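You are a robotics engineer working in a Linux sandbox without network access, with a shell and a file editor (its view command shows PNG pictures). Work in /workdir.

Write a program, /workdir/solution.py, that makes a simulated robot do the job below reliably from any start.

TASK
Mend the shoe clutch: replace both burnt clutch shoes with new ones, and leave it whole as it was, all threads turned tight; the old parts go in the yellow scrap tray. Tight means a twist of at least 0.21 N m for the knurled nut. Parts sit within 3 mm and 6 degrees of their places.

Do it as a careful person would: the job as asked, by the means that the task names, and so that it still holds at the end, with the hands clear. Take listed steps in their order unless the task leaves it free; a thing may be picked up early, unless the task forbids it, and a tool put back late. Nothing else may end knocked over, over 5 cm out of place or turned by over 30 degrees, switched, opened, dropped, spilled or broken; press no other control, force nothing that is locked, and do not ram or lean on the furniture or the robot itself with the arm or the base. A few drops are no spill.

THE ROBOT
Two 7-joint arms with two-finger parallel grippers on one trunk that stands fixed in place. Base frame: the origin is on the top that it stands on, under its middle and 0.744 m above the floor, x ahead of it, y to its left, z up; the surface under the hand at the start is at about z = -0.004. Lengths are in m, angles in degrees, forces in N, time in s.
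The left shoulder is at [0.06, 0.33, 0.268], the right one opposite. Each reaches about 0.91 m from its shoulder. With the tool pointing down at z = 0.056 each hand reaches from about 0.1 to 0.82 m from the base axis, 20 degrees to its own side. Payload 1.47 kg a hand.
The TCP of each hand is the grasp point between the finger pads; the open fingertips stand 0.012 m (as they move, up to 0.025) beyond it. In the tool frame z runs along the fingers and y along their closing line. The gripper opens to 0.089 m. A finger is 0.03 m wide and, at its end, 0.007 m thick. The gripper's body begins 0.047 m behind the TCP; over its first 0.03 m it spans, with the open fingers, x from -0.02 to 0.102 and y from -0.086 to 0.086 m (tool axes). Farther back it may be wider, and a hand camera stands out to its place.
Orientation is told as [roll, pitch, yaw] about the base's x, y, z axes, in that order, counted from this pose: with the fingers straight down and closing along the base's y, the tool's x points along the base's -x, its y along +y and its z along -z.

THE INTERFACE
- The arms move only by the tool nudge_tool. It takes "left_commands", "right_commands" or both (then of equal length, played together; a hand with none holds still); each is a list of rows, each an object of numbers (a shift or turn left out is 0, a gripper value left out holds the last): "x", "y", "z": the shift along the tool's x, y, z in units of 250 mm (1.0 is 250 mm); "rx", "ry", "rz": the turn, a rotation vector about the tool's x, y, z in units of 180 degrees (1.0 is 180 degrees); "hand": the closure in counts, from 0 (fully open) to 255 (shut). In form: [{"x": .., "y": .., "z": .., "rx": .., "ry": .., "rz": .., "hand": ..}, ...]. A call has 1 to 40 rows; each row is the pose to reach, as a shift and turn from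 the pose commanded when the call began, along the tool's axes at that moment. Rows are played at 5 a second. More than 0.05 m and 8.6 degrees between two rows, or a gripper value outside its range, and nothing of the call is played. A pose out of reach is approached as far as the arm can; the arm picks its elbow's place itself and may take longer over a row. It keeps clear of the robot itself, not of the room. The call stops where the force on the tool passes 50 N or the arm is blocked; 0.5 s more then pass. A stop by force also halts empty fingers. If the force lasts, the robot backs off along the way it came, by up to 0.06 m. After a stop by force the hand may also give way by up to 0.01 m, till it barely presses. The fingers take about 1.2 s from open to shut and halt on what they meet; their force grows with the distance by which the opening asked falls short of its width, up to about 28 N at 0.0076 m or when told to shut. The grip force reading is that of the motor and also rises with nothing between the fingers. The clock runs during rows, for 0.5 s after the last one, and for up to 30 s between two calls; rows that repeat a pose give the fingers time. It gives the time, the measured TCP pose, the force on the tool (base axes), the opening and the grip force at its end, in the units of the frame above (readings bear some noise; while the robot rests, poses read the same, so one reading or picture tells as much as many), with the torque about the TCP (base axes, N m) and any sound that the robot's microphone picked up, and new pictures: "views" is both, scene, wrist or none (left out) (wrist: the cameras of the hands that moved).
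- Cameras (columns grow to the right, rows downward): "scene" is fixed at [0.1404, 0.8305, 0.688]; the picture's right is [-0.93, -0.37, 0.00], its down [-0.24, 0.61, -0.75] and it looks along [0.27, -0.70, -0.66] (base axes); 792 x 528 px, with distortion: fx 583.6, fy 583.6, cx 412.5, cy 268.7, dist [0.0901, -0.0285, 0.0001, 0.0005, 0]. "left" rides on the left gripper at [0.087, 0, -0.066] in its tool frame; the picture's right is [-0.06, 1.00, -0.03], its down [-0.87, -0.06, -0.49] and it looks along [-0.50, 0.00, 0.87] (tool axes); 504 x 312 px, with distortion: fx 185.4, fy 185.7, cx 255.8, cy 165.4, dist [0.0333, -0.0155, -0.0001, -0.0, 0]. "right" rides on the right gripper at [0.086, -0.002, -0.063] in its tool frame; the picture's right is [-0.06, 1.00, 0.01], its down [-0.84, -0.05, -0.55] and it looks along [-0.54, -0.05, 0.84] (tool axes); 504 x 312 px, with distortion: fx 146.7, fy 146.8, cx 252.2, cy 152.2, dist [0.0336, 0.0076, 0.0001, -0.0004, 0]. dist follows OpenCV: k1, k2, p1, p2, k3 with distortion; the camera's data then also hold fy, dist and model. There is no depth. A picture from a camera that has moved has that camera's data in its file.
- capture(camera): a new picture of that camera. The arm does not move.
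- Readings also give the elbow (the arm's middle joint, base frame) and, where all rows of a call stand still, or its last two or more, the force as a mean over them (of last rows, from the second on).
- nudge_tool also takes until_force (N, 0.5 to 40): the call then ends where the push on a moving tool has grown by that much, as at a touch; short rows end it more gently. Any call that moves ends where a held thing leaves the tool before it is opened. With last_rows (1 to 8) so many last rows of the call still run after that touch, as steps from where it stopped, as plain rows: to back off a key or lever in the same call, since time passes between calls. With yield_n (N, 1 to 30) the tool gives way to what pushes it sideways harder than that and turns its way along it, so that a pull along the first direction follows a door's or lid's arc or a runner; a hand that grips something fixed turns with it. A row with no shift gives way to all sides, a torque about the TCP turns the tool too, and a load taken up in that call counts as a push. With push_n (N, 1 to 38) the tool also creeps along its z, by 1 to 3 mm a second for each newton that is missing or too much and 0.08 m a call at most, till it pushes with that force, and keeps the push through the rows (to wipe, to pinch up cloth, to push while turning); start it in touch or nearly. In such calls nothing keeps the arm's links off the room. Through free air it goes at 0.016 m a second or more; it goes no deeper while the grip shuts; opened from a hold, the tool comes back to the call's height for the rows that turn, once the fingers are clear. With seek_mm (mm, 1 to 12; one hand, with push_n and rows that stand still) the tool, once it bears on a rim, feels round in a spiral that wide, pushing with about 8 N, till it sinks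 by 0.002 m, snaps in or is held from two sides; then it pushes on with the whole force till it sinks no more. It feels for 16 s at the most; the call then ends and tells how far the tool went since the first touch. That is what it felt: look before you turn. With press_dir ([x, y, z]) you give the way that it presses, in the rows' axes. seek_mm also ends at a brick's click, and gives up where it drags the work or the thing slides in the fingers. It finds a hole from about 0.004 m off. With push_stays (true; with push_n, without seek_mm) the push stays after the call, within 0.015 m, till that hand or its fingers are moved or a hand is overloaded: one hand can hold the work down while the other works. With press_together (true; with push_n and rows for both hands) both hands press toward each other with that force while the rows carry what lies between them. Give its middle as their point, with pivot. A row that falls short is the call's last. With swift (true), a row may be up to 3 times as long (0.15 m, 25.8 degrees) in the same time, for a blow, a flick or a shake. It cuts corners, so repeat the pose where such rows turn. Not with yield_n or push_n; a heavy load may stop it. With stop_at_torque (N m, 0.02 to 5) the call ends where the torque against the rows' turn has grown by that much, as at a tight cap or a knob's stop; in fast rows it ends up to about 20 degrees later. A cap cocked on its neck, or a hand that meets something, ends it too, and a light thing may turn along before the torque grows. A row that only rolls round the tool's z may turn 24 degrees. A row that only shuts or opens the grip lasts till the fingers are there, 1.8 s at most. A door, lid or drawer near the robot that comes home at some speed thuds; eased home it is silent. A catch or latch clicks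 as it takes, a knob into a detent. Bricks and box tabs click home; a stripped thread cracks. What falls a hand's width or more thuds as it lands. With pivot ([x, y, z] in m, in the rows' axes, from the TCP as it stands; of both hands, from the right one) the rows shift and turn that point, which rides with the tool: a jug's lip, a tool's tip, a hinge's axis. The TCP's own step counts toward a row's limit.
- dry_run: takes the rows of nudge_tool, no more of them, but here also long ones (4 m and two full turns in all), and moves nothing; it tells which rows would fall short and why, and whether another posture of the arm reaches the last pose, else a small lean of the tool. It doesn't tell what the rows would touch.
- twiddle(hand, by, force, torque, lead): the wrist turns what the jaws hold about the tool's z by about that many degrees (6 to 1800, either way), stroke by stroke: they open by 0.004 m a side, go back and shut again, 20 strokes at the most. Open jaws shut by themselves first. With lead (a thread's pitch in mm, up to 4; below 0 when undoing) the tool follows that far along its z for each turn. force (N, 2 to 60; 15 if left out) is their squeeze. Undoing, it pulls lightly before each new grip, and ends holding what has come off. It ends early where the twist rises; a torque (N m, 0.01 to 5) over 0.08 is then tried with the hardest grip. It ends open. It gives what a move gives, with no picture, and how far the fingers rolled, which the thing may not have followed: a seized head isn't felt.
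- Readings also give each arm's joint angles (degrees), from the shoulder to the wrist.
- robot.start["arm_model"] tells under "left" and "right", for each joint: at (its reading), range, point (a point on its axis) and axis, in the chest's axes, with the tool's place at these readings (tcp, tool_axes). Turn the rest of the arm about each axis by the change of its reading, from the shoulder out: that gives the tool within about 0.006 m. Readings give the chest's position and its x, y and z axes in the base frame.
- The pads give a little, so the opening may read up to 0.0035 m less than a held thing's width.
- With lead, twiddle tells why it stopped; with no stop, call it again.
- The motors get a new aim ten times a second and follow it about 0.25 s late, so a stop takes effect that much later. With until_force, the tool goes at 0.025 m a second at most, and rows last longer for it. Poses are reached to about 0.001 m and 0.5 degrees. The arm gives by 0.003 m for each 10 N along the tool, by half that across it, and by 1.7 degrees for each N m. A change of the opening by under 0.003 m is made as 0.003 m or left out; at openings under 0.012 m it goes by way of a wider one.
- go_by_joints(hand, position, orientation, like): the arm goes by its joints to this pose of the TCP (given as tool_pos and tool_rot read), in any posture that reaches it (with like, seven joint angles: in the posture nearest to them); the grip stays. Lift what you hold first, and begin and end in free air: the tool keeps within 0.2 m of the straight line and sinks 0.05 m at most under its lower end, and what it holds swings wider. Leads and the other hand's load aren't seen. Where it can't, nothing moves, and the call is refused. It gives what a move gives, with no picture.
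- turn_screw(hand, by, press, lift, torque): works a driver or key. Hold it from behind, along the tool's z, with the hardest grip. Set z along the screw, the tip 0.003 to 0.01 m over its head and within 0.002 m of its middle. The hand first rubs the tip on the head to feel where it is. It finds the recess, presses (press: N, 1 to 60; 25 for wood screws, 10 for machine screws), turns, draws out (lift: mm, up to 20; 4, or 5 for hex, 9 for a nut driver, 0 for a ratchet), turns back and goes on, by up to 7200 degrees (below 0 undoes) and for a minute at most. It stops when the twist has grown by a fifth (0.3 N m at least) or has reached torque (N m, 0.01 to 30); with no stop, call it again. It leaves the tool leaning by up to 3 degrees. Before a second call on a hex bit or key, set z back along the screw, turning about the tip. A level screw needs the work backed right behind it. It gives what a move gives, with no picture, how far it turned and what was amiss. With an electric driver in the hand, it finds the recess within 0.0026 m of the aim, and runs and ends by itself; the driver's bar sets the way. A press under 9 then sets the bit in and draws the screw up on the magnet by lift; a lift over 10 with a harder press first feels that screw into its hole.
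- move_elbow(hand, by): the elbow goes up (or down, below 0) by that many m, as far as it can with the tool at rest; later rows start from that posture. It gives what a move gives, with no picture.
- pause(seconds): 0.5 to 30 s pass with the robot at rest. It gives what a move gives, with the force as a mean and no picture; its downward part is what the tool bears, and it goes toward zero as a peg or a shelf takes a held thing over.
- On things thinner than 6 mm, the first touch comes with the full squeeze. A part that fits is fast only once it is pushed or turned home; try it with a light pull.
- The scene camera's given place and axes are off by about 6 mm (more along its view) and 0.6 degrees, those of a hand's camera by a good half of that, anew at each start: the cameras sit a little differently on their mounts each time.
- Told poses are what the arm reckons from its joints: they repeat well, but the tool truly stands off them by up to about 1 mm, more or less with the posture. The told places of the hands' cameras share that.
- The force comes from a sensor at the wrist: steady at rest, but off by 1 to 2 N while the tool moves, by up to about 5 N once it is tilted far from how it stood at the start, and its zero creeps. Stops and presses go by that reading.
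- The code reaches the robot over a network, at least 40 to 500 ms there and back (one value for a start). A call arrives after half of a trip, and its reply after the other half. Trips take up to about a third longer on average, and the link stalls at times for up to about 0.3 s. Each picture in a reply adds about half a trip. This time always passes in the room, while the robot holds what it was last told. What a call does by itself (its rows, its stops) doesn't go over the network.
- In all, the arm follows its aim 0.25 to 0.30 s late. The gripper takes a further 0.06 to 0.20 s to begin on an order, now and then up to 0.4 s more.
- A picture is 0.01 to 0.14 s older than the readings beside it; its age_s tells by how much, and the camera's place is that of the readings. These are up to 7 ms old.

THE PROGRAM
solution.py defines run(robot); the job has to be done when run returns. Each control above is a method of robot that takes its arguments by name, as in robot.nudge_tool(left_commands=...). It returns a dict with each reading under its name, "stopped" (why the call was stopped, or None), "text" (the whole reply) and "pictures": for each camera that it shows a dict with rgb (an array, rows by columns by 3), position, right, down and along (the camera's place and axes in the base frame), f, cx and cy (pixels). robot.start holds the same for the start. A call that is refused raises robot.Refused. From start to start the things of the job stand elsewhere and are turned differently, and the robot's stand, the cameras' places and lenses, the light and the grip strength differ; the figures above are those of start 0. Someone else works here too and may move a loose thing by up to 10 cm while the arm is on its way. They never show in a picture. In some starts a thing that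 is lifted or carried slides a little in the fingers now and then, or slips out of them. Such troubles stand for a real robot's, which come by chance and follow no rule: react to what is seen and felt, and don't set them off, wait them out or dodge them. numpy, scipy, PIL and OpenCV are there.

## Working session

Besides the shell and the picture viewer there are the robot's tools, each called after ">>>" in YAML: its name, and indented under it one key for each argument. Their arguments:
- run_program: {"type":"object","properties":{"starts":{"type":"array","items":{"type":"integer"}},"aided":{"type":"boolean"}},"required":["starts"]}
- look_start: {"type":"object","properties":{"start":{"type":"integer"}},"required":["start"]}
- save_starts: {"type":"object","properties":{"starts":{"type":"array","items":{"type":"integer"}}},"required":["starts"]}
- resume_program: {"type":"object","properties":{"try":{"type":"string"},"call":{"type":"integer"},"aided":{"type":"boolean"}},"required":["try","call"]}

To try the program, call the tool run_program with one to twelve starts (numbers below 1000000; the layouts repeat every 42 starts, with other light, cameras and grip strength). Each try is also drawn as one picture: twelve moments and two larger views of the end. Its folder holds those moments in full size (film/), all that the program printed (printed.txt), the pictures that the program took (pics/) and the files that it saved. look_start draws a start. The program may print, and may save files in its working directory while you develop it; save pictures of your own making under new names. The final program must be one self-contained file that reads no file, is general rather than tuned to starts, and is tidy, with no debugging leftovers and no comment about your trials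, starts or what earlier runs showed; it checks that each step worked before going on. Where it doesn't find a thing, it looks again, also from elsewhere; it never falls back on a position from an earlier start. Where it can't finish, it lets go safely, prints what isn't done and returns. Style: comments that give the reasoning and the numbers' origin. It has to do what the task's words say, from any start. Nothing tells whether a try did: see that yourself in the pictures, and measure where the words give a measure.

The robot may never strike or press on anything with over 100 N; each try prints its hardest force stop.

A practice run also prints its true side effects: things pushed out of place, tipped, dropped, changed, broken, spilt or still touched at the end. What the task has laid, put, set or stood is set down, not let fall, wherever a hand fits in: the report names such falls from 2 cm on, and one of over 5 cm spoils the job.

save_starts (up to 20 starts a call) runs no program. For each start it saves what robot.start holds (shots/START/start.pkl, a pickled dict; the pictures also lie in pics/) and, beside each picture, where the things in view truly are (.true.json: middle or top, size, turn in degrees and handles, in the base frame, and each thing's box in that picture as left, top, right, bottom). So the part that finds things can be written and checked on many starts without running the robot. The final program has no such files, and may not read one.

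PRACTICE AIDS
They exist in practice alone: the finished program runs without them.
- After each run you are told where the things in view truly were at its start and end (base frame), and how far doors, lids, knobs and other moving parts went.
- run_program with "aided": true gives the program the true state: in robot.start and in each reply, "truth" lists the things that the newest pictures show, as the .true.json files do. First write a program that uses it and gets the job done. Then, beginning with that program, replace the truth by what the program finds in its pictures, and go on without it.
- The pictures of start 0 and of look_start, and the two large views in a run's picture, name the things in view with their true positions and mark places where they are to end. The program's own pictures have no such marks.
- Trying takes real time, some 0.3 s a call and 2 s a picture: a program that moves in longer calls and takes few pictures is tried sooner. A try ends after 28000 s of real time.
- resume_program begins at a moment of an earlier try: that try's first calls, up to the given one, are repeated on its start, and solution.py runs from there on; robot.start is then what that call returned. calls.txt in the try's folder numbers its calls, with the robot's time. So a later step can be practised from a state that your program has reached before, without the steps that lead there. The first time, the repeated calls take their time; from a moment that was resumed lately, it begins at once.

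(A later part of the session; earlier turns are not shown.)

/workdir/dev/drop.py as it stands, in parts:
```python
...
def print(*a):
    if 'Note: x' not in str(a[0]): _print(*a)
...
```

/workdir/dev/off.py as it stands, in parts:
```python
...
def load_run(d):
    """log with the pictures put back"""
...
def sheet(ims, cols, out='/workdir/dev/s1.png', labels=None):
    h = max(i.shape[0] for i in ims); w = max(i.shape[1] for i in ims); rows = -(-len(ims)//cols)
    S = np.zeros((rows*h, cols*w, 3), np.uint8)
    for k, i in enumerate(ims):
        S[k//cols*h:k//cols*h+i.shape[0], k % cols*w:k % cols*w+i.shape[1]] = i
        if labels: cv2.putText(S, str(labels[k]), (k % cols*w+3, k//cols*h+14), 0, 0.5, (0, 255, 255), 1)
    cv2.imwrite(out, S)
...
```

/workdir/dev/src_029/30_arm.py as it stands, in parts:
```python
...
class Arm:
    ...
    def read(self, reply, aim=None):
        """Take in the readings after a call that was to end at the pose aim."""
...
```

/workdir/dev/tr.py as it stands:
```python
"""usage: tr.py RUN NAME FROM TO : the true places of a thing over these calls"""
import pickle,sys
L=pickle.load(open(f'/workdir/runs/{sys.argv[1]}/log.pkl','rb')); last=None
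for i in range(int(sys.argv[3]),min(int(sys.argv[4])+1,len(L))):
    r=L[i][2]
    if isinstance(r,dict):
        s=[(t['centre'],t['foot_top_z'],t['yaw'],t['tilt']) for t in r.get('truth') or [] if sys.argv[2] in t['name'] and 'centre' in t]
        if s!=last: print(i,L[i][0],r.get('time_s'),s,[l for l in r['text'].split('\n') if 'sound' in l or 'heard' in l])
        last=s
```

```bash
cd /workdir && cat dev/n.sh; dev/n.sh 030_start1017 330 430 | cut -c1-200; python3 dev/tr.py 030_start1017 nut 335 400 | cut -c1-200 | head -40
```

```text
#!/bin/bash
# usage: dev/n.sh RUN FROM TO  : notes of these calls
awk -F'[][]' -v a=$2 -v b=$3 '$2>=a && $2<=b' /workdir/runs/$1/notes.txt | sed 's/  */ /g; s/\[ /[/g; s/ \]/]/g' | cut -c1-${4:-200}
[331] t=719.6 in hand drum [-0.16 -0.11 -0.31 0.05 -0.24 -0.01] ev 0.70 gap 31.90 | true-est [-0.02 0.26 -0.21] yaw 0.3 tilt 0
[331] t=719.6 realign right [-0.06 0.19 0.02] -0.09 -> [256.24 144.45 -7.77]
[332] t=721.0 play right 2 [0.31 -0.01 0.31 -0.05 0.24 0.1] None {} -> z 164.00 gap 31.90 F [0.4 0.5 -2.8] T -0.01 j7 -2.10 
[332] t=721.0 BROUGHT [256.24 144.45 27.93] 39.70 tilt 0.00
[333] t=728.3 play right 33 [-0.33 -0.07 80.05 -0. 0. -0.] None {'until_force': 5} -> z 88.30 gap 31.90 F [0.5 0.7 -1.4] T -0.01 j7 -1.80 STOP
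[333] t=728.3 lower drum True [0.02 0.09 0.28 -0.16 0.18 0.] | true-est [-0.22 0.36 -0.21] yaw 0.3 tilt 0
[334] t=729.9 play right 3 [0. 0. 0. 0. 0. 0.] 44 {} -> z 88.20 gap 43.70 F [0.5 0.5 1.2] T -0.01 j7 -1.80 
[335] t=733.7 play right 16 [-0.13 -0.06 -76.08 0. 0. 0.] None {'until_force': 10} -> z 164.90 gap 43.70 F [0.4 0.3 1.3] T -0.02 j7 -1.80 
[336] t=733.7 track drum True [0.36 0.23 0. -0.] ev 0.78 | true-est [0.63 0.15 0.07] yaw 0.3 tilt 0
[336] t=733.7 REACH nut right cost 54.77 [334.22 37.31 -8.14]
[340] t=740.1 track nut True [0.2 -0.59 -0. -0.01] ev 0.71 | true-est [0.39 0.17 0.14] yaw 0.1 tilt 0
[341] t=741.2 play right 2 [-0.41 0.47 0. 0. -0. 0.01] None {} -> z 80.90 gap 43.70 F [0.4 0.6 1.4] T 0.00 j7 -25.40 
[342] t=745.1 play right 16 [0. 0. 62.12 0. 0. -0.] None {'until_force': 5} -> z 18.50 gap 43.70 F [0.3 0.9 1.2] T -0.02 j7 -24.20 
[343] t=746.9 play right 3 [0. 0. 0. 0. 0. 0.] 20 {} -> z 18.60 gap 30.10 F [0.5 1. 1.4] T -0.02 j7 -24.20 
[343] t=746.9 reached True nut right cost 54.77 [334.63 36.89 -8.14]
[344] t=750.1 play right 13 [-0.07 0.2 -62.12 -0.1 0.1 0.04] None {'until_force': 12} -> z 81.20 gap 30.10 F [0.5 0.6 0.4] T -0.01 j7 -25.30 
[347] t=753.9 go_by_joints stopped (right hand): the held thing left the tool; the commanded pose is now the measured one
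[348] t=755.7 play right 3 [0. 0. 0. 0. 0. 0.] 42 {} -> z 131.70 gap 41.50 F [0.4 0.7 1.4] T -0.01 j7 -31.50 
[349] t=758.5 play right 11 [-0.44 0. -50.18 0. 0. -0.] None {'until_force': 10} -> z 181.60 gap 41.50 F [0.1 0.6 1.2] T -0.01 j7 -31.60 
[357] t=772.4 track tray True [0.93 -0.68 0. 0.09] ev 0.81 | true-est [-0.28 -1.82 0.83] yaw 0.4 tilt 0
[357] t=772.4 track burnt shoe True [1.49 0.69 0. 0.09] ev 0.88 | true-est [-0.91 -2.05 0.83] yaw -0.5 tilt 0
[357] t=772.4 track burnt shoe True [0.76 0.91 0. 0.03] ev 0.86 | true-est [-1.1 -2.02 0.83] yaw 0.4 tilt 0
[357] t=772.4 REACH nut left cost 134.50 [254.83 146.19 74.46]
[358] t=777.5 play left 3 [0. 0. 0. 0. 0. 0.] 42 {} -> z 400.10 gap 41.80 F [0.1 0.3 0.2] T -0.01 j7 0.00 
[362] t=785.1 track nut False [0. 0. 0. 0.] ev 0.03 | true-est [512.46 -324.27 -81.54] yaw 0.3 tilt 90
[363] t=787.0 play left 2 [-0. -0. -0. -0. -0. -0.] None {} -> z 130.70 gap 41.80 F [0.6 -0.1 0.3] T -0.00 j7 -4.20 
[364] t=789.5 play left 9 [5.29 0. 29.04 -0. 0. -0.] None {'until_force': 5} -> z 101.20 gap 41.80 F [0.4 0.1 -0.1] T 0.00 j7 -4.10 
[365] t=791.3 play left 3 [0. 0. 0. 0. 0. 0.] 20 {} -> z 102.00 gap 20.10 F [0.4 0.1 2.2] T -0.01 j7 -4.10 
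[366] t=793.1 play left 3 [0. 0. 0. 0. 0. 0.] 42 {} -> z 101.10 gap 41.80 F [0.3 0.2 -0.2] T 0.00 j7 -4.10 
[367] t=794.9 play left 6 [-5.29 0. -29.04 0. -0. -0.] None {'until_force': 10} -> z 130.30 gap 41.80 F [0.5 -0.1 0.1] T -0.01 j7 -4.30 
[375] t=806.5 track tray True [-1.21 -0.15 -0. -2.43] ev 0.45 | true-est [-0.94 -0.79 0.83] yaw 2.8 tilt 0
[375] t=806.5 track burnt shoe False [0. 0. 0. 0.] ev 0.00 | true-est [-0.91 -2.05 0.83] yaw -0.5 tilt 0
[375] t=806.5 track burnt shoe False [-0. -0. 0. 0.] ev 0.01 | true-est [-1.1 -2.02 0.83] yaw 0.4 tilt 0
[375] t=806.5 reached False nut left cost 134.50 [252.21 145.23 67.3]
[375] t=806.5 REACH nut right cost 314.89 [252.21 145.23 67.3]
[379] t=819.0 track nut False [0. -0. 0. -0.] ev 0.15 | true-est [512.96 -322.76 -69.81] yaw -0.2 tilt 90
[380] t=820.1 play right 2 [-0. 0. 0. 0. -0. -0.] None {} -> z 130.00 gap 41.50 F [0.4 0.6 1.] T -0.02 j7 64.30 
[381] t=822.9 play right 11 [10.77 0. 34.97 0. -0. -0.] None {'until_force': 5} -> z 93.10 gap 41.50 F [0.1 0.7 1.6] T -0.02 j7 62.00 
[382] t=824.5 play right 3 [0. 0. 0. 0. 0. 0.] 20 {} -> z 97.10 gap 30.10 F [-0.1 -1.5 7.] T 0.05 j7 61.80 
[382] t=824.5 reached True nut right cost 314.89 [252.14 144.91 67.3]
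[383] t=825.7 nudge_tool stopped in row 4 (right hand): the held thing left the tool; the commanded pose is now the measured one
[384] t=827.3 play right 3 [0. 0. 0. 0. 0. 0.] 42 {} -> z 108.50 gap 41.50 F [0.1 0.8 1.3] T -0.01 j7 63.10 
[385] t=830.9 play right 15 [-21.55 -5.01 -69.86 -0. -0. -0.] None {'until_force': 10} -> z 182.70 gap 41.50 F [0. 0.4 1.2] T -0.02 j7 67.70 
[393] t=844.6 track tray True [1.16 0.07 0. 2.39] ev 0.82 | true-est [-0.42 -1.83 0.83] yaw 0.4 tilt 0
[393] t=844.6 track burnt shoe True [0.2 0.02 0. 0.03] ev 0.88 | true-est [-1.08 -2.15 0.83] yaw -0.5 tilt 0
[393] t=844.6 track burnt shoe True [0.11 0.06 0. 0.04] ev 0.86 | true-est [-1.18 -2.12 0.83] yaw 0.4 tilt 0
[393] t=844.6 REACH nut right cost 159.26 [253. 144.2 76.17]
[397] t=855.9 track nut False [-0. -0. 0. 0.] ev 0.50 | true-est [513.35 -323.35 -82.16] yaw 0.4 tilt 90
[398] t=857.0 play right 2 [0. -0. -0. -0. 0. -0.] None {} -> z 130.20 gap 41.50 F [0.1 0.7 1.4] T -0.00 j7 -137.20 
[399] t=859.5 play right 9 [-7.02 0. 26.89 -0. -0. 0.] None {'until_force': 5} -> z 101.70 gap 41.50 F [0. 0.3 1.7] T -0.00 j7 -137.90 
[400] t=861.3 play right 3 [0. 0. 0. 0. 0. 0.] 20 {} -> z 102.80 gap 20.10 F [1.6 -1.5 3.7] T -0.03 j7 -137.70 
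[401] t=863.1 play right 3 [0. 0. 0. 0. 0. 0.] 42 {} -> z 102.70 gap 41.80 F [-0.2 0.4 1.5] T -0.01 j7 -137.60 
[402] t=864.9 play right 6 [7.02 0. -26.89 0. -0. 0.] None {'until_force': 10} -> z 130.10 gap 41.80 F [0.2 0.2 1.7] T -0.01 j7 -136.90 
[410] t=880.4 track tray True [0.44 0.08 0. -0.06] ev 0.81 | true-est [-0.16 -2.19 0.83] yaw 0.5 tilt 0
[410] t=880.4 track burnt shoe True [-0.33 -0.4 -0. -0.56] ev 0.88 | true-est [-0.96 -1.65 0.83] yaw 0.0 tilt 0
[410] t=880.4 track burnt shoe True [-0.31 -0.61 -0. -0.23] ev 0.85 | true-est [-1.14 -1.44 0.83] yaw 0.6 tilt 0
[410] t=880.4 reached False nut right cost 159.26 [258.67 145.9 69.86]
[410] t=880.4 REACH nut right cost 185.43 [258.67 145.9 69.86]
[414] t=890.9 track nut False [0. -0. 0. -0.] ev 0.47 | true-est [510.72 -323.99 -75.83] yaw -0.2 tilt 90
[415] t=892.0 play right 2 [0. 0. 0. -0. -0. 0.] None {} -> z 130.60 gap 41.80 F [0.2 0.4 1.7] T -0.01 j7 56.60 
[416] t=894.6 play right 10 [-8.69 -0. 32.99 0. 0. -0.] None {'until_force': 5} -> z 96.40 gap 41.80 F [0.4 0.5 1.9] T -0.02 j7 59.90 
[417] t=896.4 play right 3 [0. 0. 0. 0. 0. 0.] 20 {} -> z 96.60 gap 31.60 F [0. 1.5 2.] T -0.03 j7 59.90 
[417] t=896.4 reached True nut right cost 185.43 [258.64 146.06 69.86]
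[418] t=899.2 play right 7 [8.82 0.35 -32.93 -0.05 0.26 0.11] None {'until_force': 12} -> z 129.80 gap 31.30 F [0.6 0.2 -2.4] T -0.01 j7 56.70 
[421] t=901.6 in hand nut [0. 0. 0. 0. 0. -0.] ev 0.13 gap 31.30 | true-est [512.31 -323.49 -112.98] yaw 0.4 tilt 90
[421] t=901.6 realign right [-0.25 -0.05 0.02] -0.01 -> [255.99 144.4 -7.75]
[422] t=902.8 play right 2 [-0.25 0.08 -0.02 0. 0. 0.01] None {} -> z 131.00 gap 31.30 F [0.5 0.2 -2.6] T -0.01 j7 72.60 
[422] t=902.8 BROUGHT [255.99 144.4 83.25] 9.70 tilt 0.00
[423] t=904.6 play right 17 [0. -0. 25. 0. 0. -0.] None {'until_force': 5} -> z 126.80 gap 31.30 F [0. 0.3 -2.5] T -0.00 j7 72.60 STOP
[424] t=905.6 play right 2 [0. -0.02 3. -0. -0. -0.] None {} -> z 124.10 gap 31.30 F [0.2 0.6 -2.4] T -0.01 j7 72.60 
[425] t=908.7 play right 12 [0. -0.09 17.63 -0. -0. -0.] None {'until_force': 5} -> z 107.40 gap 30.70 F [0.9 -0.3 -1.1] T -0.00 j7 72.40 
[425] t=908.7 lower nut True [0.77 -0.08 -2.77 0.12 0.07 -0.1] | true-est [511.23 -323.44 -89.48] yaw 0.4 tilt 90
[426] t=910.3 play right 3 [0. 0. 0. 0. 0. 0.] 42 {} -> z 107.00 gap 41.50 F [0.3 0.3 1.9] T -0.00 j7 72.50 
[427] t=911.9 play right 5 [-0.48 0.42 -24.73 0.4 0. -0.] None {'until_force': 10} -> z 131.60 gap 41.50 F [0.2 0.2 1.8] T -0.00 j7 72.60 
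[428] t=911.9 track nut False [0. 0. 0. 0.] ev -0.02 | true-est [512.01 -323.4 -92.25] yaw 0.3 tilt 90
335 nudge_tool 733.7 [([0.335, 0.037, -0.001], [-0.008, 0.005], -165.0, 0)] []
344 nudge_tool 750.1 [([0.335, 0.037, 0.061], [0.055, 0.068], -165.0, 0)] []
346 go_by_joints 752.4 [([0.358, -0.063, 0.052], [0.044, 0.061], -168.0, 6)] []
347 go_by_joints 753.9 [([0.524, -0.024, 0.007], [-0.013, 0.028], 152.0, 89)] []
348 nudge_tool 755.7 [([0.768, -0.179, 0.007], [-0.009, 0.023], -47.0, 90)] []
```

```bash
cd /workdir && dev/n.sh 030_start1022 215 372 | grep -v "play " | cut -c1-170 | head -90; python3 dev/tr.py 030_start1022 "new" 215 372 | cut -c1-220 | head -30; ls runs/030_start1022
```

```text
[215] t=464.7 track new shoe True [-0.03 0.46 0. -0.05] ev 0.92 | true-est [-0.8 0.27 0.76] yaw -0.2 tilt 0
[215] t=464.7 REACH new shoe right cost 78.64 [429.61 204.2 -5.8]
[221] t=476.4 track new shoe True [0.74 -0.5 0. -0.41] ev 0.90 | true-est [0.26 0.6 0.8] yaw -0.3 tilt 0
[221] t=476.4 track nut False [0. 0. 0. 0.] ev 0.02 | true-est [0.41 0.66 1.03] yaw 0.0 tilt 0
[221] t=476.4 track side plate True [-0.28 -0.47 0. -0.09] ev 0.94 | true-est [-0.04 0.35 0.85] yaw -0.0 tilt 0
[224] t=484.6 reached True new shoe right cost 78.64 [428.7 204.34 -5.8]
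[225] t=487.7 nudge_tool stopped in row 13 (right hand): the held thing left the tool; the commanded pose is now the measured one
[235] t=508.7 track drum False [0. 0. -0. 0.] ev 0.22 | true-est [-0.18 0.01 1.05] yaw -0.2 tilt 0
[235] t=508.7 track nut True [-0.25 -0.45 -0. -0.] ev 0.80 | true-est [0.02 0.32 1.03] yaw 0.0 tilt 0
[235] t=508.7 track tray True [-1.28 0.42 0. -0.02] ev 0.85 | true-est [2.18 -0.91 1.43] yaw 0.5 tilt 0
[235] t=508.7 track side plate True [-0.97 0.47 0. -0.] ev 0.80 | true-est [-1. 0.82 0.85] yaw -0.0 tilt 0
[235] t=508.7 track burnt shoe True [-0.24 -0.9 -0. -0.1] ev 0.85 | true-est [-0.84 0.3 1.43] yaw 0.2 tilt 0
[235] t=508.7 track burnt shoe True [-0.12 -0.5 -0. 0.51] ev 0.54 | true-est [-0.6 0.5 1.43] yaw -0.9 tilt 0
[235] t=508.7 track side plate True [0.17 -0.06 -0. 0.04] ev 0.83 | true-est [-0.84 0.76 0.85] yaw -0.1 tilt 0
[235] t=508.7 REACH new shoe right cost 590.20 [453.31 216.59 18.06]
[241] t=548.0 track new shoe True [-2.24 -1.95 -0.24 -3.93] ev 0.64 | true-est [-1.84 2.75 2.74] yaw 6.9 tilt 90
[241] t=548.0 track nut False [0. 0. 0. -0.] ev 0.00 | true-est [0.02 0.32 1.03] yaw 0.0 tilt 0
[241] t=548.0 track side plate False [-0. 0. 0. 0.] ev 0.10 | true-est [-0.84 0.76 0.85] yaw -0.1 tilt 0
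[254] t=574.1 track drum False [0. 0. -0. 0.] ev 0.14 | true-est [-0.18 0.01 1.05] yaw -0.2 tilt 0
[254] t=574.1 track nut True [-0.79 -0.58 -0. -0.] ev 0.78 | true-est [-0.92 0.05 1.03] yaw 0.0 tilt 0
[254] t=574.1 track tray False [-0. 0. 0. -0.] ev 0.36 | true-est [2.18 -0.91 1.43] yaw 0.5 tilt 0
[254] t=574.1 track side plate True [-0.22 -0.1 0. -0.11] ev 0.74 | true-est [-1.05 0.66 0.85] yaw 0.0 tilt 0
[254] t=574.1 track burnt shoe False [-0. 0. 0. -0.] ev 0.00 | true-est [-47.84 13.3 1.43] yaw -0.8 tilt 0
[254] t=574.1 track burnt shoe False [0. 0. 0. 0.] ev 0.04 | true-est [-0.6 0.5 1.43] yaw -0.9 tilt 0
[254] t=574.1 track nut False [0. -0. 0. -0.] ev 0.00 | true-est [-0.92 0.05 1.03] yaw 0.0 tilt 0
[254] t=574.1 track side plate True [0.49 -0.26 -0. -0.17] ev 0.68 | true-est [-0.56 0.4 0.85] yaw 0.2 tilt 0
[254] t=574.1 reached False new shoe right cost 590.20 [240.4 287.72 53.12]
[254] t=574.1 REACH new shoe right cost 382.04 [240.4 287.72 53.12]
[261] t=606.4 track new shoe False [0. 0. 0. 0.] ev 0.19 | true-est [-0.86 -86.8 -7.2] yaw 2.2 tilt 0
[261] t=606.4 track drum False [0. 0. -0. 0.] ev 0.32 | true-est [-0.18 0.01 1.05] yaw -0.2 tilt 0
[261] t=606.4 track nut True [1.74 0.15 0. -0.] ev 0.84 | true-est [0.77 -0.41 1.03] yaw 0.0 tilt 0
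[261] t=606.4 track side plate False [0. -0. 0. 0.] ev 0.00 | true-est [-0.56 0.4 0.85] yaw 0.2 tilt 0
[278] t=638.8 track drum True [0.25 0.07 0. -0.05] ev 0.76 | true-est [-0.33 -0.21 1.05] yaw -0.1 tilt 0
[278] t=638.8 track nut True [-0.49 0.27 0. -0.] ev 0.52 | true-est [0.39 0.01 1.03] yaw 0.0 tilt 0
[278] t=638.8 track tray True [0.04 2.44 -0. 0.14] ev 0.85 | true-est [-0.17 -0.26 1.43] yaw 0.3 tilt 0
[278] t=638.8 track side plate True [0.61 0.05 -0. 0.17] ev 0.90 | true-est [0.04 0.44 0.85] yaw 0.0 tilt 0
[278] t=638.8 track burnt shoe True [-0.08 1.18 0. 1.41] ev 0.46 | true-est [-1.05 -0.86 1.43] yaw -1.2 tilt 0
[278] t=638.8 track burnt shoe True [0.58 0.34 0. -1.06] ev 0.73 | true-est [-1.25 0.32 1.43] yaw 0.2 tilt 0
[290] t=676.1 track drum True [-0.48 -0.57 -0. 0.26] ev 0.80 | true-est [-0.33 0.54 1.05] yaw -0.4 tilt 0
[290] t=676.1 track nut True [0.33 0.18 0. -0.] ev 0.80 | true-est [0.77 0.07 1.03] yaw 0.0 tilt 0
[290] t=676.1 track tray True [0.85 -1.67 0. -0.3] ev 0.91 | true-est [1.66 0.15 1.43] yaw 0.6 tilt 0
[290] t=676.1 track side plate True [0.26 0.55 -0. 0.01] ev 0.88 | true-est [0.3 1. 0.85] yaw 0.0 tilt 0
[290] t=676.1 track burnt shoe True [0. -0.82 -0. -1.71] ev 0.82 | true-est [-0.87 -0.06 1.43] yaw 0.5 tilt 0
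[290] t=676.1 track burnt shoe True [-0.4 -0.43 -0. 0.72] ev 0.81 | true-est [-0.75 0.63 1.43] yaw -0.5 tilt 0
[298] t=710.4 track drum True [0.05 0.06 0. -0.06] ev 0.91 | true-est [-0.33 0.46 1.05] yaw -0.3 tilt 0
[298] t=710.4 track nut False [0. 0. 0. 0.] ev 0.00 | true-est [0.77 0.07 1.03] yaw 0.0 tilt 0
[298] t=710.4 track tray False [-0. 0. 0. -0.] ev 0.00
[298] t=710.4 track side plate False [-0. 0. 0. -0.] ev 0.26 | true-est [0.3 1. 0.85] yaw 0.0 tilt 0
[298] t=710.4 track burnt shoe False [0. -0. 0. -0.] ev 0.00 | true-est [-0.87 -0.06 1.43] yaw 0.5 tilt 0
[298] t=710.4 track burnt shoe False [-0. 0. 0. -0.] ev 0.00 | true-est [-0.75 0.63 1.43] yaw -0.5 tilt 0
[302] t=723.8 track drum True [-0.09 0.24 -0. -0.12] ev 0.83 | true-est [-0.11 0.34 1.05] yaw -0.2 tilt 0
[302] t=723.8 track nut True [-0.42 0.17 0. -0.] ev 0.79 | true-est [0.43 0.37 1.03] yaw 0.0 tilt 0
[302] t=723.8 track tray True [0.02 -0.93 0. 1.2] ev 0.86
[302] t=723.8 track side plate True [-0.06 -0.61 -0. 0.23] ev 0.85 | true-est [0.24 0.38 0.85] yaw -0.2 tilt 0
[302] t=723.8 track burnt shoe True [0.26 0.01 0. -0.87] ev 0.69 | true-est [-1.13 -0. 1.43] yaw 1.4 tilt 0
[302] t=723.8 track burnt shoe True [0.26 -0.02 0. -0.61] ev 0.66 | true-est [-0.99 0.72 1.43] yaw 0.1 tilt 0
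[306] t=747.1 track drum True [0.04 0.5 -0. -0.04] ev 0.84 | true-est [0.18 -0.07 1.05] yaw -0.1 tilt 0
[306] t=747.1 track nut True [1.48 -0.82 -0. 0.] ev 0.83 | true-est [1.54 -0.91 1.03] yaw 0.0 tilt 0
[306] t=747.1 track tray False [0. -0. 0. -0.] ev 0.03 | true-est [2.57 -0.07 1.43] yaw -0.6 tilt 0
[306] t=747.1 track side plate True [0.05 -0.04 -0. -0.06] ev 0.87 | true-est [0.29 0.34 0.85] yaw -0.1 tilt 0
[306] t=747.1 track burnt shoe False [0. -0. 0. 0.] ev 0.00 | true-est [-48.13 13. 1.43] yaw 0.4 tilt 0
[306] t=747.1 track burnt shoe False [-0. 0. 0. 0.] ev 0.00 | true-est [-0.99 0.72 1.43] yaw 0.1 tilt 0
[306] t=747.1 reached False new shoe right cost 382.04 [43.68 -10.77 18.35]
[306] t=747.1 REACH new shoe left cost 265.49 [43.68 -10.77 18.35]
[312] t=767.0 track new shoe False [-0. -0. 0. -0.] ev 0.04 | true-est [188.41 213.37 15.44] yaw -11.4 tilt 0
[323] t=786.7 track drum True [-0.2 -1.53 0. 0.05] ev 0.89 | true-est [-0.65 1.23 1.05] yaw -0.2 tilt 0
[323] t=786.7 track nut True [-1.78 3.39 0. 0.] ev 0.81 | true-est [1.03 2.89 1.03] yaw 0.0 tilt 0
[323] t=786.7 track tray False [0. -0. 0. -0.] ev 0.00
[323] t=786.7 track side plate True [-0.18 1.8 0. -0.12] ev 0.87 | true-est [0.1 2.15 0.85] yaw -0.0 tilt 0
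[323] t=786.7 track burnt shoe False [0. -0. 0. 0.] ev 0.00 | true-est [-48.13 13. 1.43] yaw 0.4 tilt 0
[323] t=786.7 track burnt shoe False [-0. 0. 0. 0.] ev 0.00 | true-est [-0.99 0.72 1.43] yaw 0.1 tilt 0
[327] t=802.1 track drum True [-0.13 0.31 -0. -0.49] ev 0.92 | true-est [-0.34 1.08 1.05] yaw 0.3 tilt 0
[327] t=802.1 track nut True [0.66 -0.05 0. -0.] ev 0.58 | true-est [1.63 2.62 1.03] yaw 0.0 tilt 0
[327] t=802.1 track tray False [0. -0. 0. -0.] ev 0.20
[327] t=802.1 track side plate True [0.99 0.29 -0. 0.17] ev 0.75 | true-est [1.1 2.44 0.85] yaw -0.2 tilt 0
[327] t=802.1 track burnt shoe True [-0.52 -3.17 -0. 0.45] ev 0.67 | true-est [0.21 2.92 1.43] yaw 0.9 tilt 0
[327] t=802.1 track burnt shoe False [-0. 0. 0. 0.] ev 0.05 | true-est [-0.99 0.72 1.43] yaw 0.1 tilt 0
[332] t=829.6 track drum True [0.92 0.39 0. 0.32] ev 0.75 | true-est [-0.8 0.18 1.05] yaw -0.0 tilt 0
[332] t=829.6 track nut True [-0.26 -2.57 -0. -0.] ev 0.67 | true-est [0.5 0.3 1.03] yaw 0.0 tilt 0
[332] t=829.6 track tray True [-1.93 -0.56 0. -0.6] ev 0.62 | true-est [2.67 -2.08 1.43] yaw 0.0 tilt 0
[332] t=829.6 track side plate True [-1.58 -2.15 0. -0.12] ev 0.89 | true-est [-0.48 0.28 0.85] yaw -0.1 tilt 0
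[332] t=829.6 track burnt shoe True [0.87 3.22 0. 0.36] ev 0.74 | true-est [-48.46 13.04 1.43] yaw -0.4 tilt 0
[332] t=829.6 track burnt shoe False [-0. 0. 0. 0.] ev 0.13 | true-est [-0.99 0.72 1.43] yaw 0.1 tilt 0
[332] t=829.6 track drum True [-0.08 0.27 -0. 0.36] ev 0.73 | true-est [-0.57 0.03 1.05] yaw -0.4 tilt 0
[332] t=829.6 track nut True [0.22 -0.33 -0. -0.] ev 0.69 | true-est [0.59 -0.09 1.03] yaw 0.0 tilt 0
[332] t=829.6 track burnt shoe False [-0. 0. 0. 0.] ev 0.00 | true-est [-0.99 0.72 1.43] yaw 0.1 tilt 0
[332] t=829.6 reached False new shoe left cost 265.49 [217.51 233.22 11.89]
[332] t=829.6 REACH nut right cost 64.39 [253.41 320.09 -6.03]
[337] t=855.6 track nut True [0.05 0.64 0. -0.01] ev 0.85 | true-est [0.86 0.5 1.03] yaw 0.1 tilt 0
[337] t=855.6 track tray False [-0. 0. 0. -0.] ev 0.15 | true-est [2.67 -2.08 1.43] yaw 0.0 tilt 0
215 capture None [] []
calls.txt
film
film.png
log.pkl
notes.txt
pics
printed.txt
solution.py
```

```bash
cd /workdir && cat dev/tr.py; cat dev/rec.py; cat dev/off.py; cat dev/drop.py
```

```text
"""usage: tr.py RUN NAME FROM TO : the true places of a thing over these calls"""
import pickle,sys
L=pickle.load(open(f'/workdir/runs/{sys.argv[1]}/log.pkl','rb')); last=None
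for i in range(int(sys.argv[3]),min(int(sys.argv[4])+1,len(L))):
    r=L[i][2]
    if isinstance(r,dict):
        s=[(t['centre'],t['foot_top_z'],t['yaw'],t['tilt']) for t in r.get('truth') or [] if sys.argv[2] in t['name'] and 'centre' in t]
        if s!=last: print(i,L[i][0],r.get('time_s'),s,[l for l in r['text'].split('\n') if 'sound' in l or 'heard' in l])
        last=s


# ---- practice only: record every call for replay ----
import pickle as _pickle, time as _time, traceback as _tb
_NOTES = []
def note(*a):
    _NOTES.append('[%d] t=%s ' % (len(REC.log) - 1, REC.now) + ' '.join(np.array2string(x, precision=2, suppress_small=True, max_line_width=200) if isinstance(x, np.ndarray) else '%.2f' % x if isinstance(x, float) else str(x) for x in a))
class _Rec:
    def __init__(s, robot):
        s._r = robot; s.start = robot.start; s.Refused = robot.Refused; s.truth = {}; s.now = 0
        s.log = [('start', {}, s._slim(robot.start))]
    def _slim(s, r):
        r = dict(r); s.now = r.get('time_s', s.now)
        r['pictures'] = {k: {a: b for a, b in p.items() if a != 'rgb'} for k, p in (r.get('pictures') or {}).items()}
        if r.get('truth'): s.truth = r['truth']
        return r
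    def __getattr__(s, name):
        f = getattr(s._r, name)
        def call(**kw):
            try: r = f(**kw)
            except s.Refused as e:
                s.log.append((name, kw, str(e))); note('REFUSED', name, e); raise
            s.log.append((name, kw, s._slim(r)))
            odd = [l for l in r['text'].split('\n') if not l.startswith(('left_', 'right_', 'chest', 'time_s', 'taken', 'pictures')) and 'joints allow' not in l and 'by as much as was asked' not in l]
            if odd and name not in ('dry_run', 'capture'): note(name, ' | '.join(odd)[:260])
            return r
        return call
_run = run
def run(robot):
    global REC
    REC = _Rec(robot); t = _time.process_time()
    try: _run(REC)
    except Exception: note(_tb.format_exc()); print(_tb.format_exc()[-400:])
    finally:
        note('cpu %.0f s' % (_time.process_time() - t))
        _pickle.dump(REC.log, open('log.pkl', 'wb')); open('notes.txt', 'w').write('\n'.join(_NOTES) + '\n')
def _spy(cls, name, tell):
    f = getattr(cls, name)
    def g(self, *a, **k):
        pre = tell(self, None, None, *a, **k); r = f(self, *a, **k); tell(self, pre, [r], *a, **k); return r
    setattr(cls, name, g)
def _t_realign(s, pre, r, shots):
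    if r is None: return s.base.pose
    note('realign', shots[0].arm.side, (s.base.pose - pre)[:3, 3], heading(s.base.pose) - heading(pre), '->', s.base.pose[:3, 3])
def _t_inhand(s, pre, r, shot):
    a = shot.arm
    if r is None: return a.in_hand
    note('in hand', a.held.name, difference(np.eye(4), a.in_hand @ inv(pre)), 'ev', float(evidence([shot], a.held.shape, a.held.pose, s.besides(a.held))), 'gap', a.gap, *_truth_of(a.held))
def _t_track(s, pre, r, shots, thing, *a, **k):
    if r is None: return thing.pose
    note('track', thing.name, r[0], difference(pre, thing.pose)[[0, 1, 2, 5]], 'ev', float(evidence(shots, thing.shape, thing.pose, s.besides(thing))), *_truth_of(thing))
def _t_play(s, pre, r, rows, gap=None, **k):
    if r is not None: note('  play', s.side, len(rows), np.asarray(rows[-1], float), gap, k, '-> z', s.tool[2, 3], 'gap', s.gap, 'F', s.force, 'T', float(s.twist), 'j7', s.joints[6], 'STOP' if s.stopped else '')
def _t_lower(s, pre, r, arm, target, *a, **k):
    if r is not None: note('lower', arm.held.name, r[0], difference(target, arm.held.pose), *_truth_of(arm.held))
def _t_reach(s, pre, r, hold, thing):
    note('REACH' if r is None else 'reached %s' % r[0], thing.name, hold.arm.side, 'cost', float(hold.cost), thing.pose[:3, 3])
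def _t_bring(s, pre, r, hold, targets):
    if r is not None: note('BROUGHT', r[0].pose[:3, 3], heading(r[0].pose), 'tilt', tilt(r[0].pose)) if r[0] is not None else note('NOT brought')
for _c, _n, _t in ((Bench, 'realign', _t_realign), (Handler, 'measure_in_hand', _t_inhand), (Bench, 'track', _t_track), (Arm, 'play', _t_play), (Handler, 'lower', _t_lower), (Handler, 'reach', _t_reach), (Handler, 'bring', _t_bring)): _spy(_c, _n, _t)
def _truth_of(thing, truth=None):
    best = None; e = thing.shape.edges[:, :3]; mid = apply(thing.pose, np.array([[0, 0, e[:, 2].max() / 2]]))[0]; foot = apply(thing.pose, e)[:, 2].min() if tilt(thing.pose) > 3 else thing.pose[2, 3]
    for t in truth or REC.truth or []:
        if 'centre' in t and thing.name.split()[-1] in t['name'] and ('burnt' in t['name']) == ('burnt' in thing.name):
            c = np.array(t['centre']) * 1000; d = norm(c - mid)
            if best is None or d < best[0]: best = d, np.r_[c[:2] - mid[:2], t['foot_top_z'][0] * 1000 - foot], wrap(t['yaw'] - heading(thing.pose), min(thing.shape.period, 30)), t['tilt']
    return best and ('| true-est', best[1], 'yaw %.1f tilt %.0f' % best[2:]) or ()
"""offline helpers: load the source parts, logs and pictures"""
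import glob, json, pickle, os, sys, cv2, numpy as np
np.set_printoptions(precision=2, suppress=True, linewidth=170)
for _p in sorted(glob.glob('/workdir/dev/src/*.py')): exec(compile(open(_p).read(), _p, 'exec'))
def T(t): return frame(t['centre'][0]*1000, t['centre'][1]*1000, t['foot_top_z'][0]*1000, t['yaw'])
class Fake:
    class Refused(Exception): pass
    def __init__(s, start): s.start = start
def start_of(n): return pickle.load(open(f'/workdir/shots/{n}/start.pkl', 'rb'))
def truth_of(n):
    out = {}
    for f in glob.glob(f'/workdir/shots/{n}/pics/*.true.json'):
        j = json.load(open(f)); j = j if isinstance(j, list) else j.get('things', j)
        for t in j:
            if 'centre' in t: out[(t['name'], round(t['centre'][0], 2), round(t['centre'][1], 2))] = t
    return list(out.values())
def load_run(d):
    """log with the pictures put back"""
    L = pickle.load(open(f'{d}/log.pkl', 'rb'))
    files = {c: sorted(glob.glob(f'{d}/pics/*_{c}.png'), key=lambda f: int(os.path.basename(f).split('_')[0])) for c in ('left', 'right', 'scene')}
    for name, kw, r in L:
        if isinstance(r, dict):
            for c, p in r['pictures'].items():
                f = files[c].pop(0); p['rgb'] = cv2.imread(f)[..., ::-1].copy(); p['file'] = f
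    return L
def draw(shot, items, scale=2, box=None, hide=True):
    im = cv2.resize(np.ascontiguousarray(np.asarray(shot.data['rgb'])[..., ::-1]), None, fx=scale, fy=scale, interpolation=cv2.INTER_CUBIC)
    for shape, pose, col, *o in items:
        e = shot.edges(shape, pose, o[0] if o else [])[0] if hide else shape.edges
        for u, v in shot.project(apply(pose, e[:, :3])):
            if abs(u) < 3000 and abs(v) < 3000: cv2.circle(im, (int(((u+.5)*scale-.5)*16), int(((v+.5)*scale-.5)*16)), 12, col, -1, cv2.LINE_AA, 4)
    if box is not None:
        x0, y0, x1, y1 = [int(b*scale) for b in box]
        im = cv2.warpAffine(im, np.float32([[1, 0, -x0], [0, 1, -y0]]), (x1-x0, y1-y0))
    return im
def sheet(ims, cols, out='/workdir/dev/s1.png', labels=None):
    h = max(i.shape[0] for i in ims); w = max(i.shape[1] for i in ims); rows = -(-len(ims)//cols)
    S = np.zeros((rows*h, cols*w, 3), np.uint8)
    for k, i in enumerate(ims):
        S[k//cols*h:k//cols*h+i.shape[0], k % cols*w:k % cols*w+i.shape[1]] = i
        if labels: cv2.putText(S, str(labels[k]), (k % cols*w+3, k//cols*h+14), 0, 0.5, (0, 255, 255), 1)
    cv2.imwrite(out, S)
def ray(shot, u, v):
    d = shot.data; K = np.array([[d['f'], 0, d['cx']], [0, d.get('fy', d['f']), d['cy']], [0, 0, 1.]])
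    x, y = cv2.undistortPoints(np.array([[[u, v]]], float), K, np.array(d.get('dist', np.zeros(5)), float))[0, 0]
    return shot.camera[:3, 3], unit(shot.camera[:3, :3] @ [x, y, 1])
def ground(shot, u, v, z):
    o, r = ray(shot, u, v); return o + r*(z-o[2])/r[2]
def run_shots(d):
    """arms, [(call index, camera name, Shot)], truths of a recorded run"""
    L = load_run(d); F = Fake(L[0][2]); arms = {s: Arm(F, s) for s in ('left', 'right')}
    out, tr = [], {}
    for i, (n, kw, r) in enumerate(L):
        if not isinstance(r, dict): continue
        for a in arms.values():
            if a.side+'_tool_pos' in r: a.read(r)
        for c, p in r['pictures'].items():
            parts = [MAST] + [x for a in arms.values() for x in (a.column, a.limbs(a.joints, a.side != c), a.hand())]
            out.append((i, c, Shot(p, parts, arms.get(c))))
        for t in r.get('truth') or []:
            if 'centre' in t: tr[(t['name'], round(t['centre'][0], 2), round(t['centre'][1], 2))] = t
    return arms, out, list(tr.values())
class Replay:
    """gives the recorded replies in turn, whatever is asked"""
    class Refused(Exception): pass
    class End(Exception): pass
    def __init__(s, d): s.L = load_run(d if d.startswith('/') else '/workdir/runs/'+d); s.start = s.L[0][2]; s.i = 0
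    def truths(s):
        tr = {}
        for _, _, r in s.L:
            for t in (isinstance(r, dict) and r.get('truth') or []):
                if 'centre' in t: tr[(t['name'], round(t['centre'][0], 2), round(t['centre'][1], 2))] = t
        return list(tr.values())
    def __getattr__(s, name):
        def call(**kw):
            s.i += 1
            if s.i >= len(s.L) or s.L[s.i][0] != name: raise s.End(f'{s.i} {name}')
            if isinstance(s.L[s.i][2], str): raise s.Refused(s.L[s.i][2])
            return s.L[s.i][2]
        return call
# ---- practice only: drop parts on purpose, to try the recovery ----
import pickle as _pk
_SH = {v: k for k, v in list(globals().items()) if isinstance(v, Shape)}
class _Drops: rng = None; left = {}; count = 0; shots = []
_bring = Handler.bring
def _dropping(s, hold, targets):
    arm, thing = hold.arm, hold.arm.held
    if _Drops.rng is None:
        _Drops.rng = np.random.default_rng(int(1e4 * abs(s.robot.start['left_tool_pos'][0] * 7 + s.robot.start['right_tool_pos'][1])) + SALT); _Drops.early = _Drops.rng.random() < EARLY
    rng = _Drops.rng; shoe = thing.shape in SHOES; lean = shoe or thing.shape is NUT
    due = shoe or _Drops.early or any(x.seated for x in s.spares)
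    if due and (thing.shape is NUT or any(g is hold.grip for g in GRIPS[thing.shape])) and _Drops.left.setdefault(thing, COUNTS[thing.name]) > 0:
        for _ in range(12):
            r = rng.choice([rng.uniform(0, 8), rng.uniform(8, 70), rng.uniform(70, 150)], p=[.2, .2, .6]) if thing.shape in (DRUM, PLATE) else rng.uniform(25, 130)
            p = s.base.pose @ frame(*polar(r, rng.uniform(0, 360), 112 + 12 * shoe), rng.uniform(0, 360), lean * rng.uniform(-35, 35), lean * rng.uniform(-10, 10))
            c = s.room(arm, 88, (thing.shape, arm.in_hand)).choose([(0, [p @ inv(arm.in_hand)])], arm.joints)
            if c and c.cost < 150 and s.travel(arm, c.postures):
                _Drops.left[thing] -= 1; arm.held = None; arm.jaws(hold.grip.opening); note('DROPPED', thing.name, r)
                raise Slip('x')
    return _bring(s, hold, targets)
Handler.bring = _dropping
_likeliest = Bench.likeliest
def _lk(s, shots, *a):
    _Drops.shots.append((shots, a[1:])); return _likeliest(s, shots, *a)
Bench.likeliest = _lk
_find = Bench.find_again
def _fa(s, thing):
    _Drops.shots = mine = []; t0 = _time.process_time()
    known = [(t.name, _SH.get(t.shape), t.pose, t.seated, t is thing) for t in s.things if t.shape in _SH]
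    ok = _find(s, thing); cpu = _time.process_time() - t0
    first = mine[0][0][0]; extra = []
    for yaw in (90, -90):
        fake = type('S', (), dict(hand=Thing('h', None, first.hand.pose @ frame(yaw=yaw))))
        extra.append(s.look_at(mine[0][1][0], 200, unlike=fake))
    truth = list(REC.truth); s.robot.capture(camera='scene'); truth += REC.truth
    def slim(x): return dict(x.data), x.arm.camera_error, [(p.name, p.pose, (p.shape.centres, p.shape.radii) if isinstance(p.shape, Balls) else None) for p in x.robot_parts], x.arm.gap
    _pk.dump(dict(known=known, level=s.level, rounds=[([slim(x) for x in sh], a) for sh, a in mine], extra=[slim(x) for x in extra if x], truth=truth, found=thing.pose, ok=ok), open('drop_%02d.pkl' % _Drops.count, 'wb'))
    note('FOUND', _Drops.count, thing.name, ok, len(mine), 'z %.0f tilt %.0f cpu %.0f' % (thing.pose[2, 3] - s.level, tilt(thing.pose), cpu), *_truth_of(thing, truth)); _Drops.count += 1
    return ok
Bench.find_again = _fa
_print = print
def print(*a):
    if 'Note: x' not in str(a[0]): _print(*a)
SALT, EARLY = 1, 0
COUNTS = {'nut': 3, 'drum': 0, 'side plate': 1, 'burnt shoe': 1, 'new shoe': 2}
```

```bash
cd /workdir && ls runs/030_start1022/pics | sed -n '1,400p' | tr '\n' ' ' | cut -c1-1500; python3 dev/tr.py 030_start1022 "shoe" 215 372 | cut -c1-420 | head -12
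```

```text
000_left.json 000_left.png 000_right.json 000_right.png 000_scene.json 000_scene.png 002_left.json 002_left.png 004_right.json 004_right.png 005_scene.json 005_scene.png 008_right.json 008_right.png 011_right.json 011_right.png 015_left.json 015_left.png 020_left.json 020_left.png 026_right.json 026_right.png 031_right.json 031_right.png 036_left.json 036_left.png 041_left.json 041_left.png 048_right.json 048_right.png 055_right.json 055_right.png 063_right.json 063_right.png 136_right.json 136_right.png 142_right.json 142_right.png 147_right.json 147_right.png 155_right.json 155_right.png 161_right.json 161_right.png 163_right.json 163_right.png 169_right.json 169_right.png 171_right.json 171_right.png 178_right.json 178_right.png 184_right.json 184_right.png 190_right.json 190_right.png 192_right.json 192_right.png 196_left.json 196_left.png 205_left.json 205_left.png 207_left.json 207_left.png 210_left.json 210_left.png 214_left.json 214_left.png 216_left.json 216_left.png 221_left.json 221_left.png 225_left.json 225_left.png 232_left.json 232_left.png 238_left.json 238_left.png 241_left.json 241_left.png 249_left.json 249_left.png 256_left.json 256_left.png 263_right.json 263_right.png 274_left.json 274_left.png 278_left.json 278_left.png 285_right.json 285_right.png 295_left.json 295_left.png 299_left.json 299_left.png 307_right.json 307_right.png 319_right.json 319_right.png 325_right.json 325_right.png 332_right.json 332_right.png 338_right.json 338_right.png 344_right
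215 capture None [([0.284, 0.168, 0.039], [0.029, 0.049], -63.0, 0), ([0.429, 0.205, 0.005], [-0.005, 0.015], -160.0, 0), ([0.233, 0.201, 0.039], [0.029, 0.049], 178.0, 0), ([0.284, 0.472, 0.009], [-0.001, 0.019], -14.0, 0), ([0.237, 0.485, 0.009], [-0.001, 0.019], -15.0, 0)] []
224 nudge_tool 484.6 [([0.284, 0.168, 0.039], [0.029, 0.049], -63.0, 0), ([0.429, 0.204, 0.005], [-0.005, 0.015], -160.0, 0), ([0.233, 0.201, 0.039], [0.029, 0.049], 178.0, 0), ([0.284, 0.472, 0.009], [-0.001, 0.019], -14.0, 0), ([0.237, 0.485, 0.009], [-0.001, 0.019], -15.0, 0)] []
225 nudge_tool 487.7 [([0.284, 0.168, 0.039], [0.029, 0.049], -63.0, 0), ([0.461, 0.216, 0.013], [-0.006, 0.033], -93.0, 90), ([0.233, 0.201, 0.039], [0.029, 0.049], 178.0, 0), ([0.284, 0.472, 0.009], [-0.001, 0.019], -14.0, 0), ([0.237, 0.485, 0.009], [-0.001, 0.019], -15.0, 0)] []
235 capture None [([0.284, 0.168, 0.039], [0.029, 0.049], -63.0, 0), ([0.461, 0.216, 0.013], [-0.006, 0.033], -93.0, 90), ([0.284, 0.472, 0.009], [-0.001, 0.019], -14.0, 0), ([0.237, 0.485, 0.009], [-0.001, 0.019], -15.0, 0)] []
245 nudge_tool 554.7 [([0.284, 0.168, 0.039], [0.029, 0.049], -63.0, 0), ([0.461, 0.216, 0.013], [-0.006, 0.033], -92.0, 90), ([0.284, 0.472, 0.009], [-0.001, 0.019], -14.0, 0), ([0.237, 0.485, 0.009], [-0.001, 0.019], -15.0, 0)] []
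250 capture None [([0.284, 0.168, 0.039], [0.029, 0.049], -63.0, 0), ([0.461, 0.216, 0.013], [-0.006, 0.033], -92.0, 90), ([0.233, 0.201, 0.039], [0.029, 0.049], 178.0, 0), ([0.237, 0.485, 0.009], [-0.001, 0.019], -15.0, 0)] []
254 capture None [([0.284, 0.168, 0.039], [0.029, 0.049], -63.0, 0), ([0.461, 0.216, 0.013], [-0.006, 0.033], -92.0, 90), ([0.237, 0.485, 0.009], [-0.001, 0.019], -15.0, 0)] []
261 capture None [([0.284, 0.168, 0.039], [0.029, 0.049], -63.0, 0), ([0.461, 0.216, 0.013], [-0.006, 0.033], -92.0, 90), ([0.233, 0.201, 0.039], [0.029, 0.049], 178.0, 0), ([0.284, 0.472, 0.009], [-0.001, 0.019], -14.0, 0), ([0.237, 0.485, 0.009], [-0.001, 0.019], -15.0, 0)] []
295 capture None [([0.284, 0.168, 0.039], [0.029, 0.049], -63.0, 0), ([0.461, 0.216, 0.013], [-0.006, 0.033], -92.0, 90), ([0.233, 0.201, 0.039], [0.029, 0.049], 178.0, 0), ([0.237, 0.485, 0.009], [-0.001, 0.019], -15.0, 0)] []
298 capture None [([0.284, 0.168, 0.039], [0.029, 0.049], -63.0, 0), ([0.461, 0.216, 0.013], [-0.006, 0.033], -92.0, 90), ([0.233, 0.201, 0.039], [0.029, 0.049], 178.0, 0), ([0.284, 0.472, 0.009], [-0.001, 0.019], -14.0, 0), ([0.237, 0.485, 0.009], [-0.001, 0.019], -15.0, 0)] []
304 capture None [([0.284, 0.168, 0.039], [0.029, 0.049], -63.0, 0), ([0.461, 0.216, 0.013], [-0.006, 0.033], -92.0, 90), ([0.233, 0.201, 0.039], [0.029, 0.049], 178.0, 0), ([0.237, 0.485, 0.009], [-0.001, 0.019], -15.0, 0)] []
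327 capture None [([0.284, 0.168, 0.039], [0.029, 0.049], -63.0, 0), ([0.461, 0.216, 0.013], [-0.006, 0.033], -92.0, 90), ([0.233, 0.201, 0.039], [0.029, 0.049], 178.0, 0), ([0.284, 0.472, 0.009], [-0.001, 0.019], -14.0, 0), ([0.237, 0.485, 0.009], [-0.001, 0.019], -15.0, 0)] []
```

```bash
cd /workdir && cat > dev/pv.py <<'EOF'
"""usage: pv.py RUN CALL... : sheet of the pictures of these calls -> dev/s1.png"""
import sys
exec(open('/workdir/dev/off.py').read())
L = load_run('/workdir/runs/' + sys.argv[1])
want = []
for a in sys.argv[2:]:
    if '-' in a: lo, hi = map(int, a.split('-')); want += range(lo, hi + 1)
    else: want.append(int(a))
ims, labels = [], []
for i in want:
    if i < len(L) and isinstance(L[i][2], dict):
        for c, p in L[i][2]['pictures'].items():
            im = p['rgb'][..., ::-1]
            if c == 'scene': im = cv2.resize(im, (468, 312))
            ims.append(np.ascontiguousarray(im)); labels.append(f'{i} {c}')
sheet(ims, min(3, len(ims)), labels=labels); print(labels)
EOF
python3 dev/pv.py 030_start1022 221-254; dev/n.sh 030_start1022 221 250 | grep "play " | cut -c1-170
```

```text
['221 right', '231 left', '235 left', '241 right', '250 left', '254 left']
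[222] t=477.9 play right 2 [0.74 0.51 0. 0. -0. 0.41] None {} -> z 76.30 gap 86.60 F [-0.4 0.1 -0.7] T 0.00 j7 -144.20 
[223] t=482.6 play right 16 [0. -0. 61.7 0. -0. 0.] None {'until_force': 5} -> z 15.10 gap 86.60 F [-0.1 0.2 -0.3] T -0.01 j7 -143.70 
[224] t=484.6 play right 3 [0. 0. 0. 0. 0. 0.] 72 {} -> z 15.30 gap 77.30 F [-0.7 -0.3 0.] T -0.02 j7 -143.70 
[226] t=489.4 play right 3 [0. 0. 0. 0. 0. 0.] 86 {} -> z 74.40 gap 85.50 F [0. 0.2 -0.6] T -0.01 j7 -143.50 
[227] t=494.6 play right 16 [-0.19 0.19 -110. 0. 0. 0.] None {'until_force': 10} -> z 183.80 gap 85.50 F [-0.2 0.3 -0.9] T 0.00 j7 -143.30 
[236] t=536.1 play right 3 [0. 0. 0. 0. 0. 0.] 39 {} -> z 400.50 gap 38.90 F [-0.3 0.3 -0.6] T 0.00 j7 0.60 
[242] t=549.5 play right 2 [-2.4 -1.48 0.86 -2.25 0.92 -3.22] None {} -> z 73.90 gap 38.90 F [0.3 1.4 -0.4] T -0.03 j7 102.30 
[243] t=551.7 play right 10 [-31.19 0. 16.41 -0. -0. 0.] None {'until_force': 5} -> z 54.60 gap 38.90 F [0.2 1.2 0.9] T -0.04 j7 105.00 STOP
[244] t=553.0 play right 3 [0. 0. 0. 0. 0. 0.] 39 {} -> z 55.00 gap 38.90 F [0.3 1.4 1.3] T -0.05 j7 104.30 
[245] t=554.7 play right 5 [17.96 0.28 -9.54 -0.34 -0.31 -0.24] None {'until_force': 10} -> z 73.00 gap 38.90 F [0.3 1.4 -0.9] T -0.02 j7 102.00 
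```

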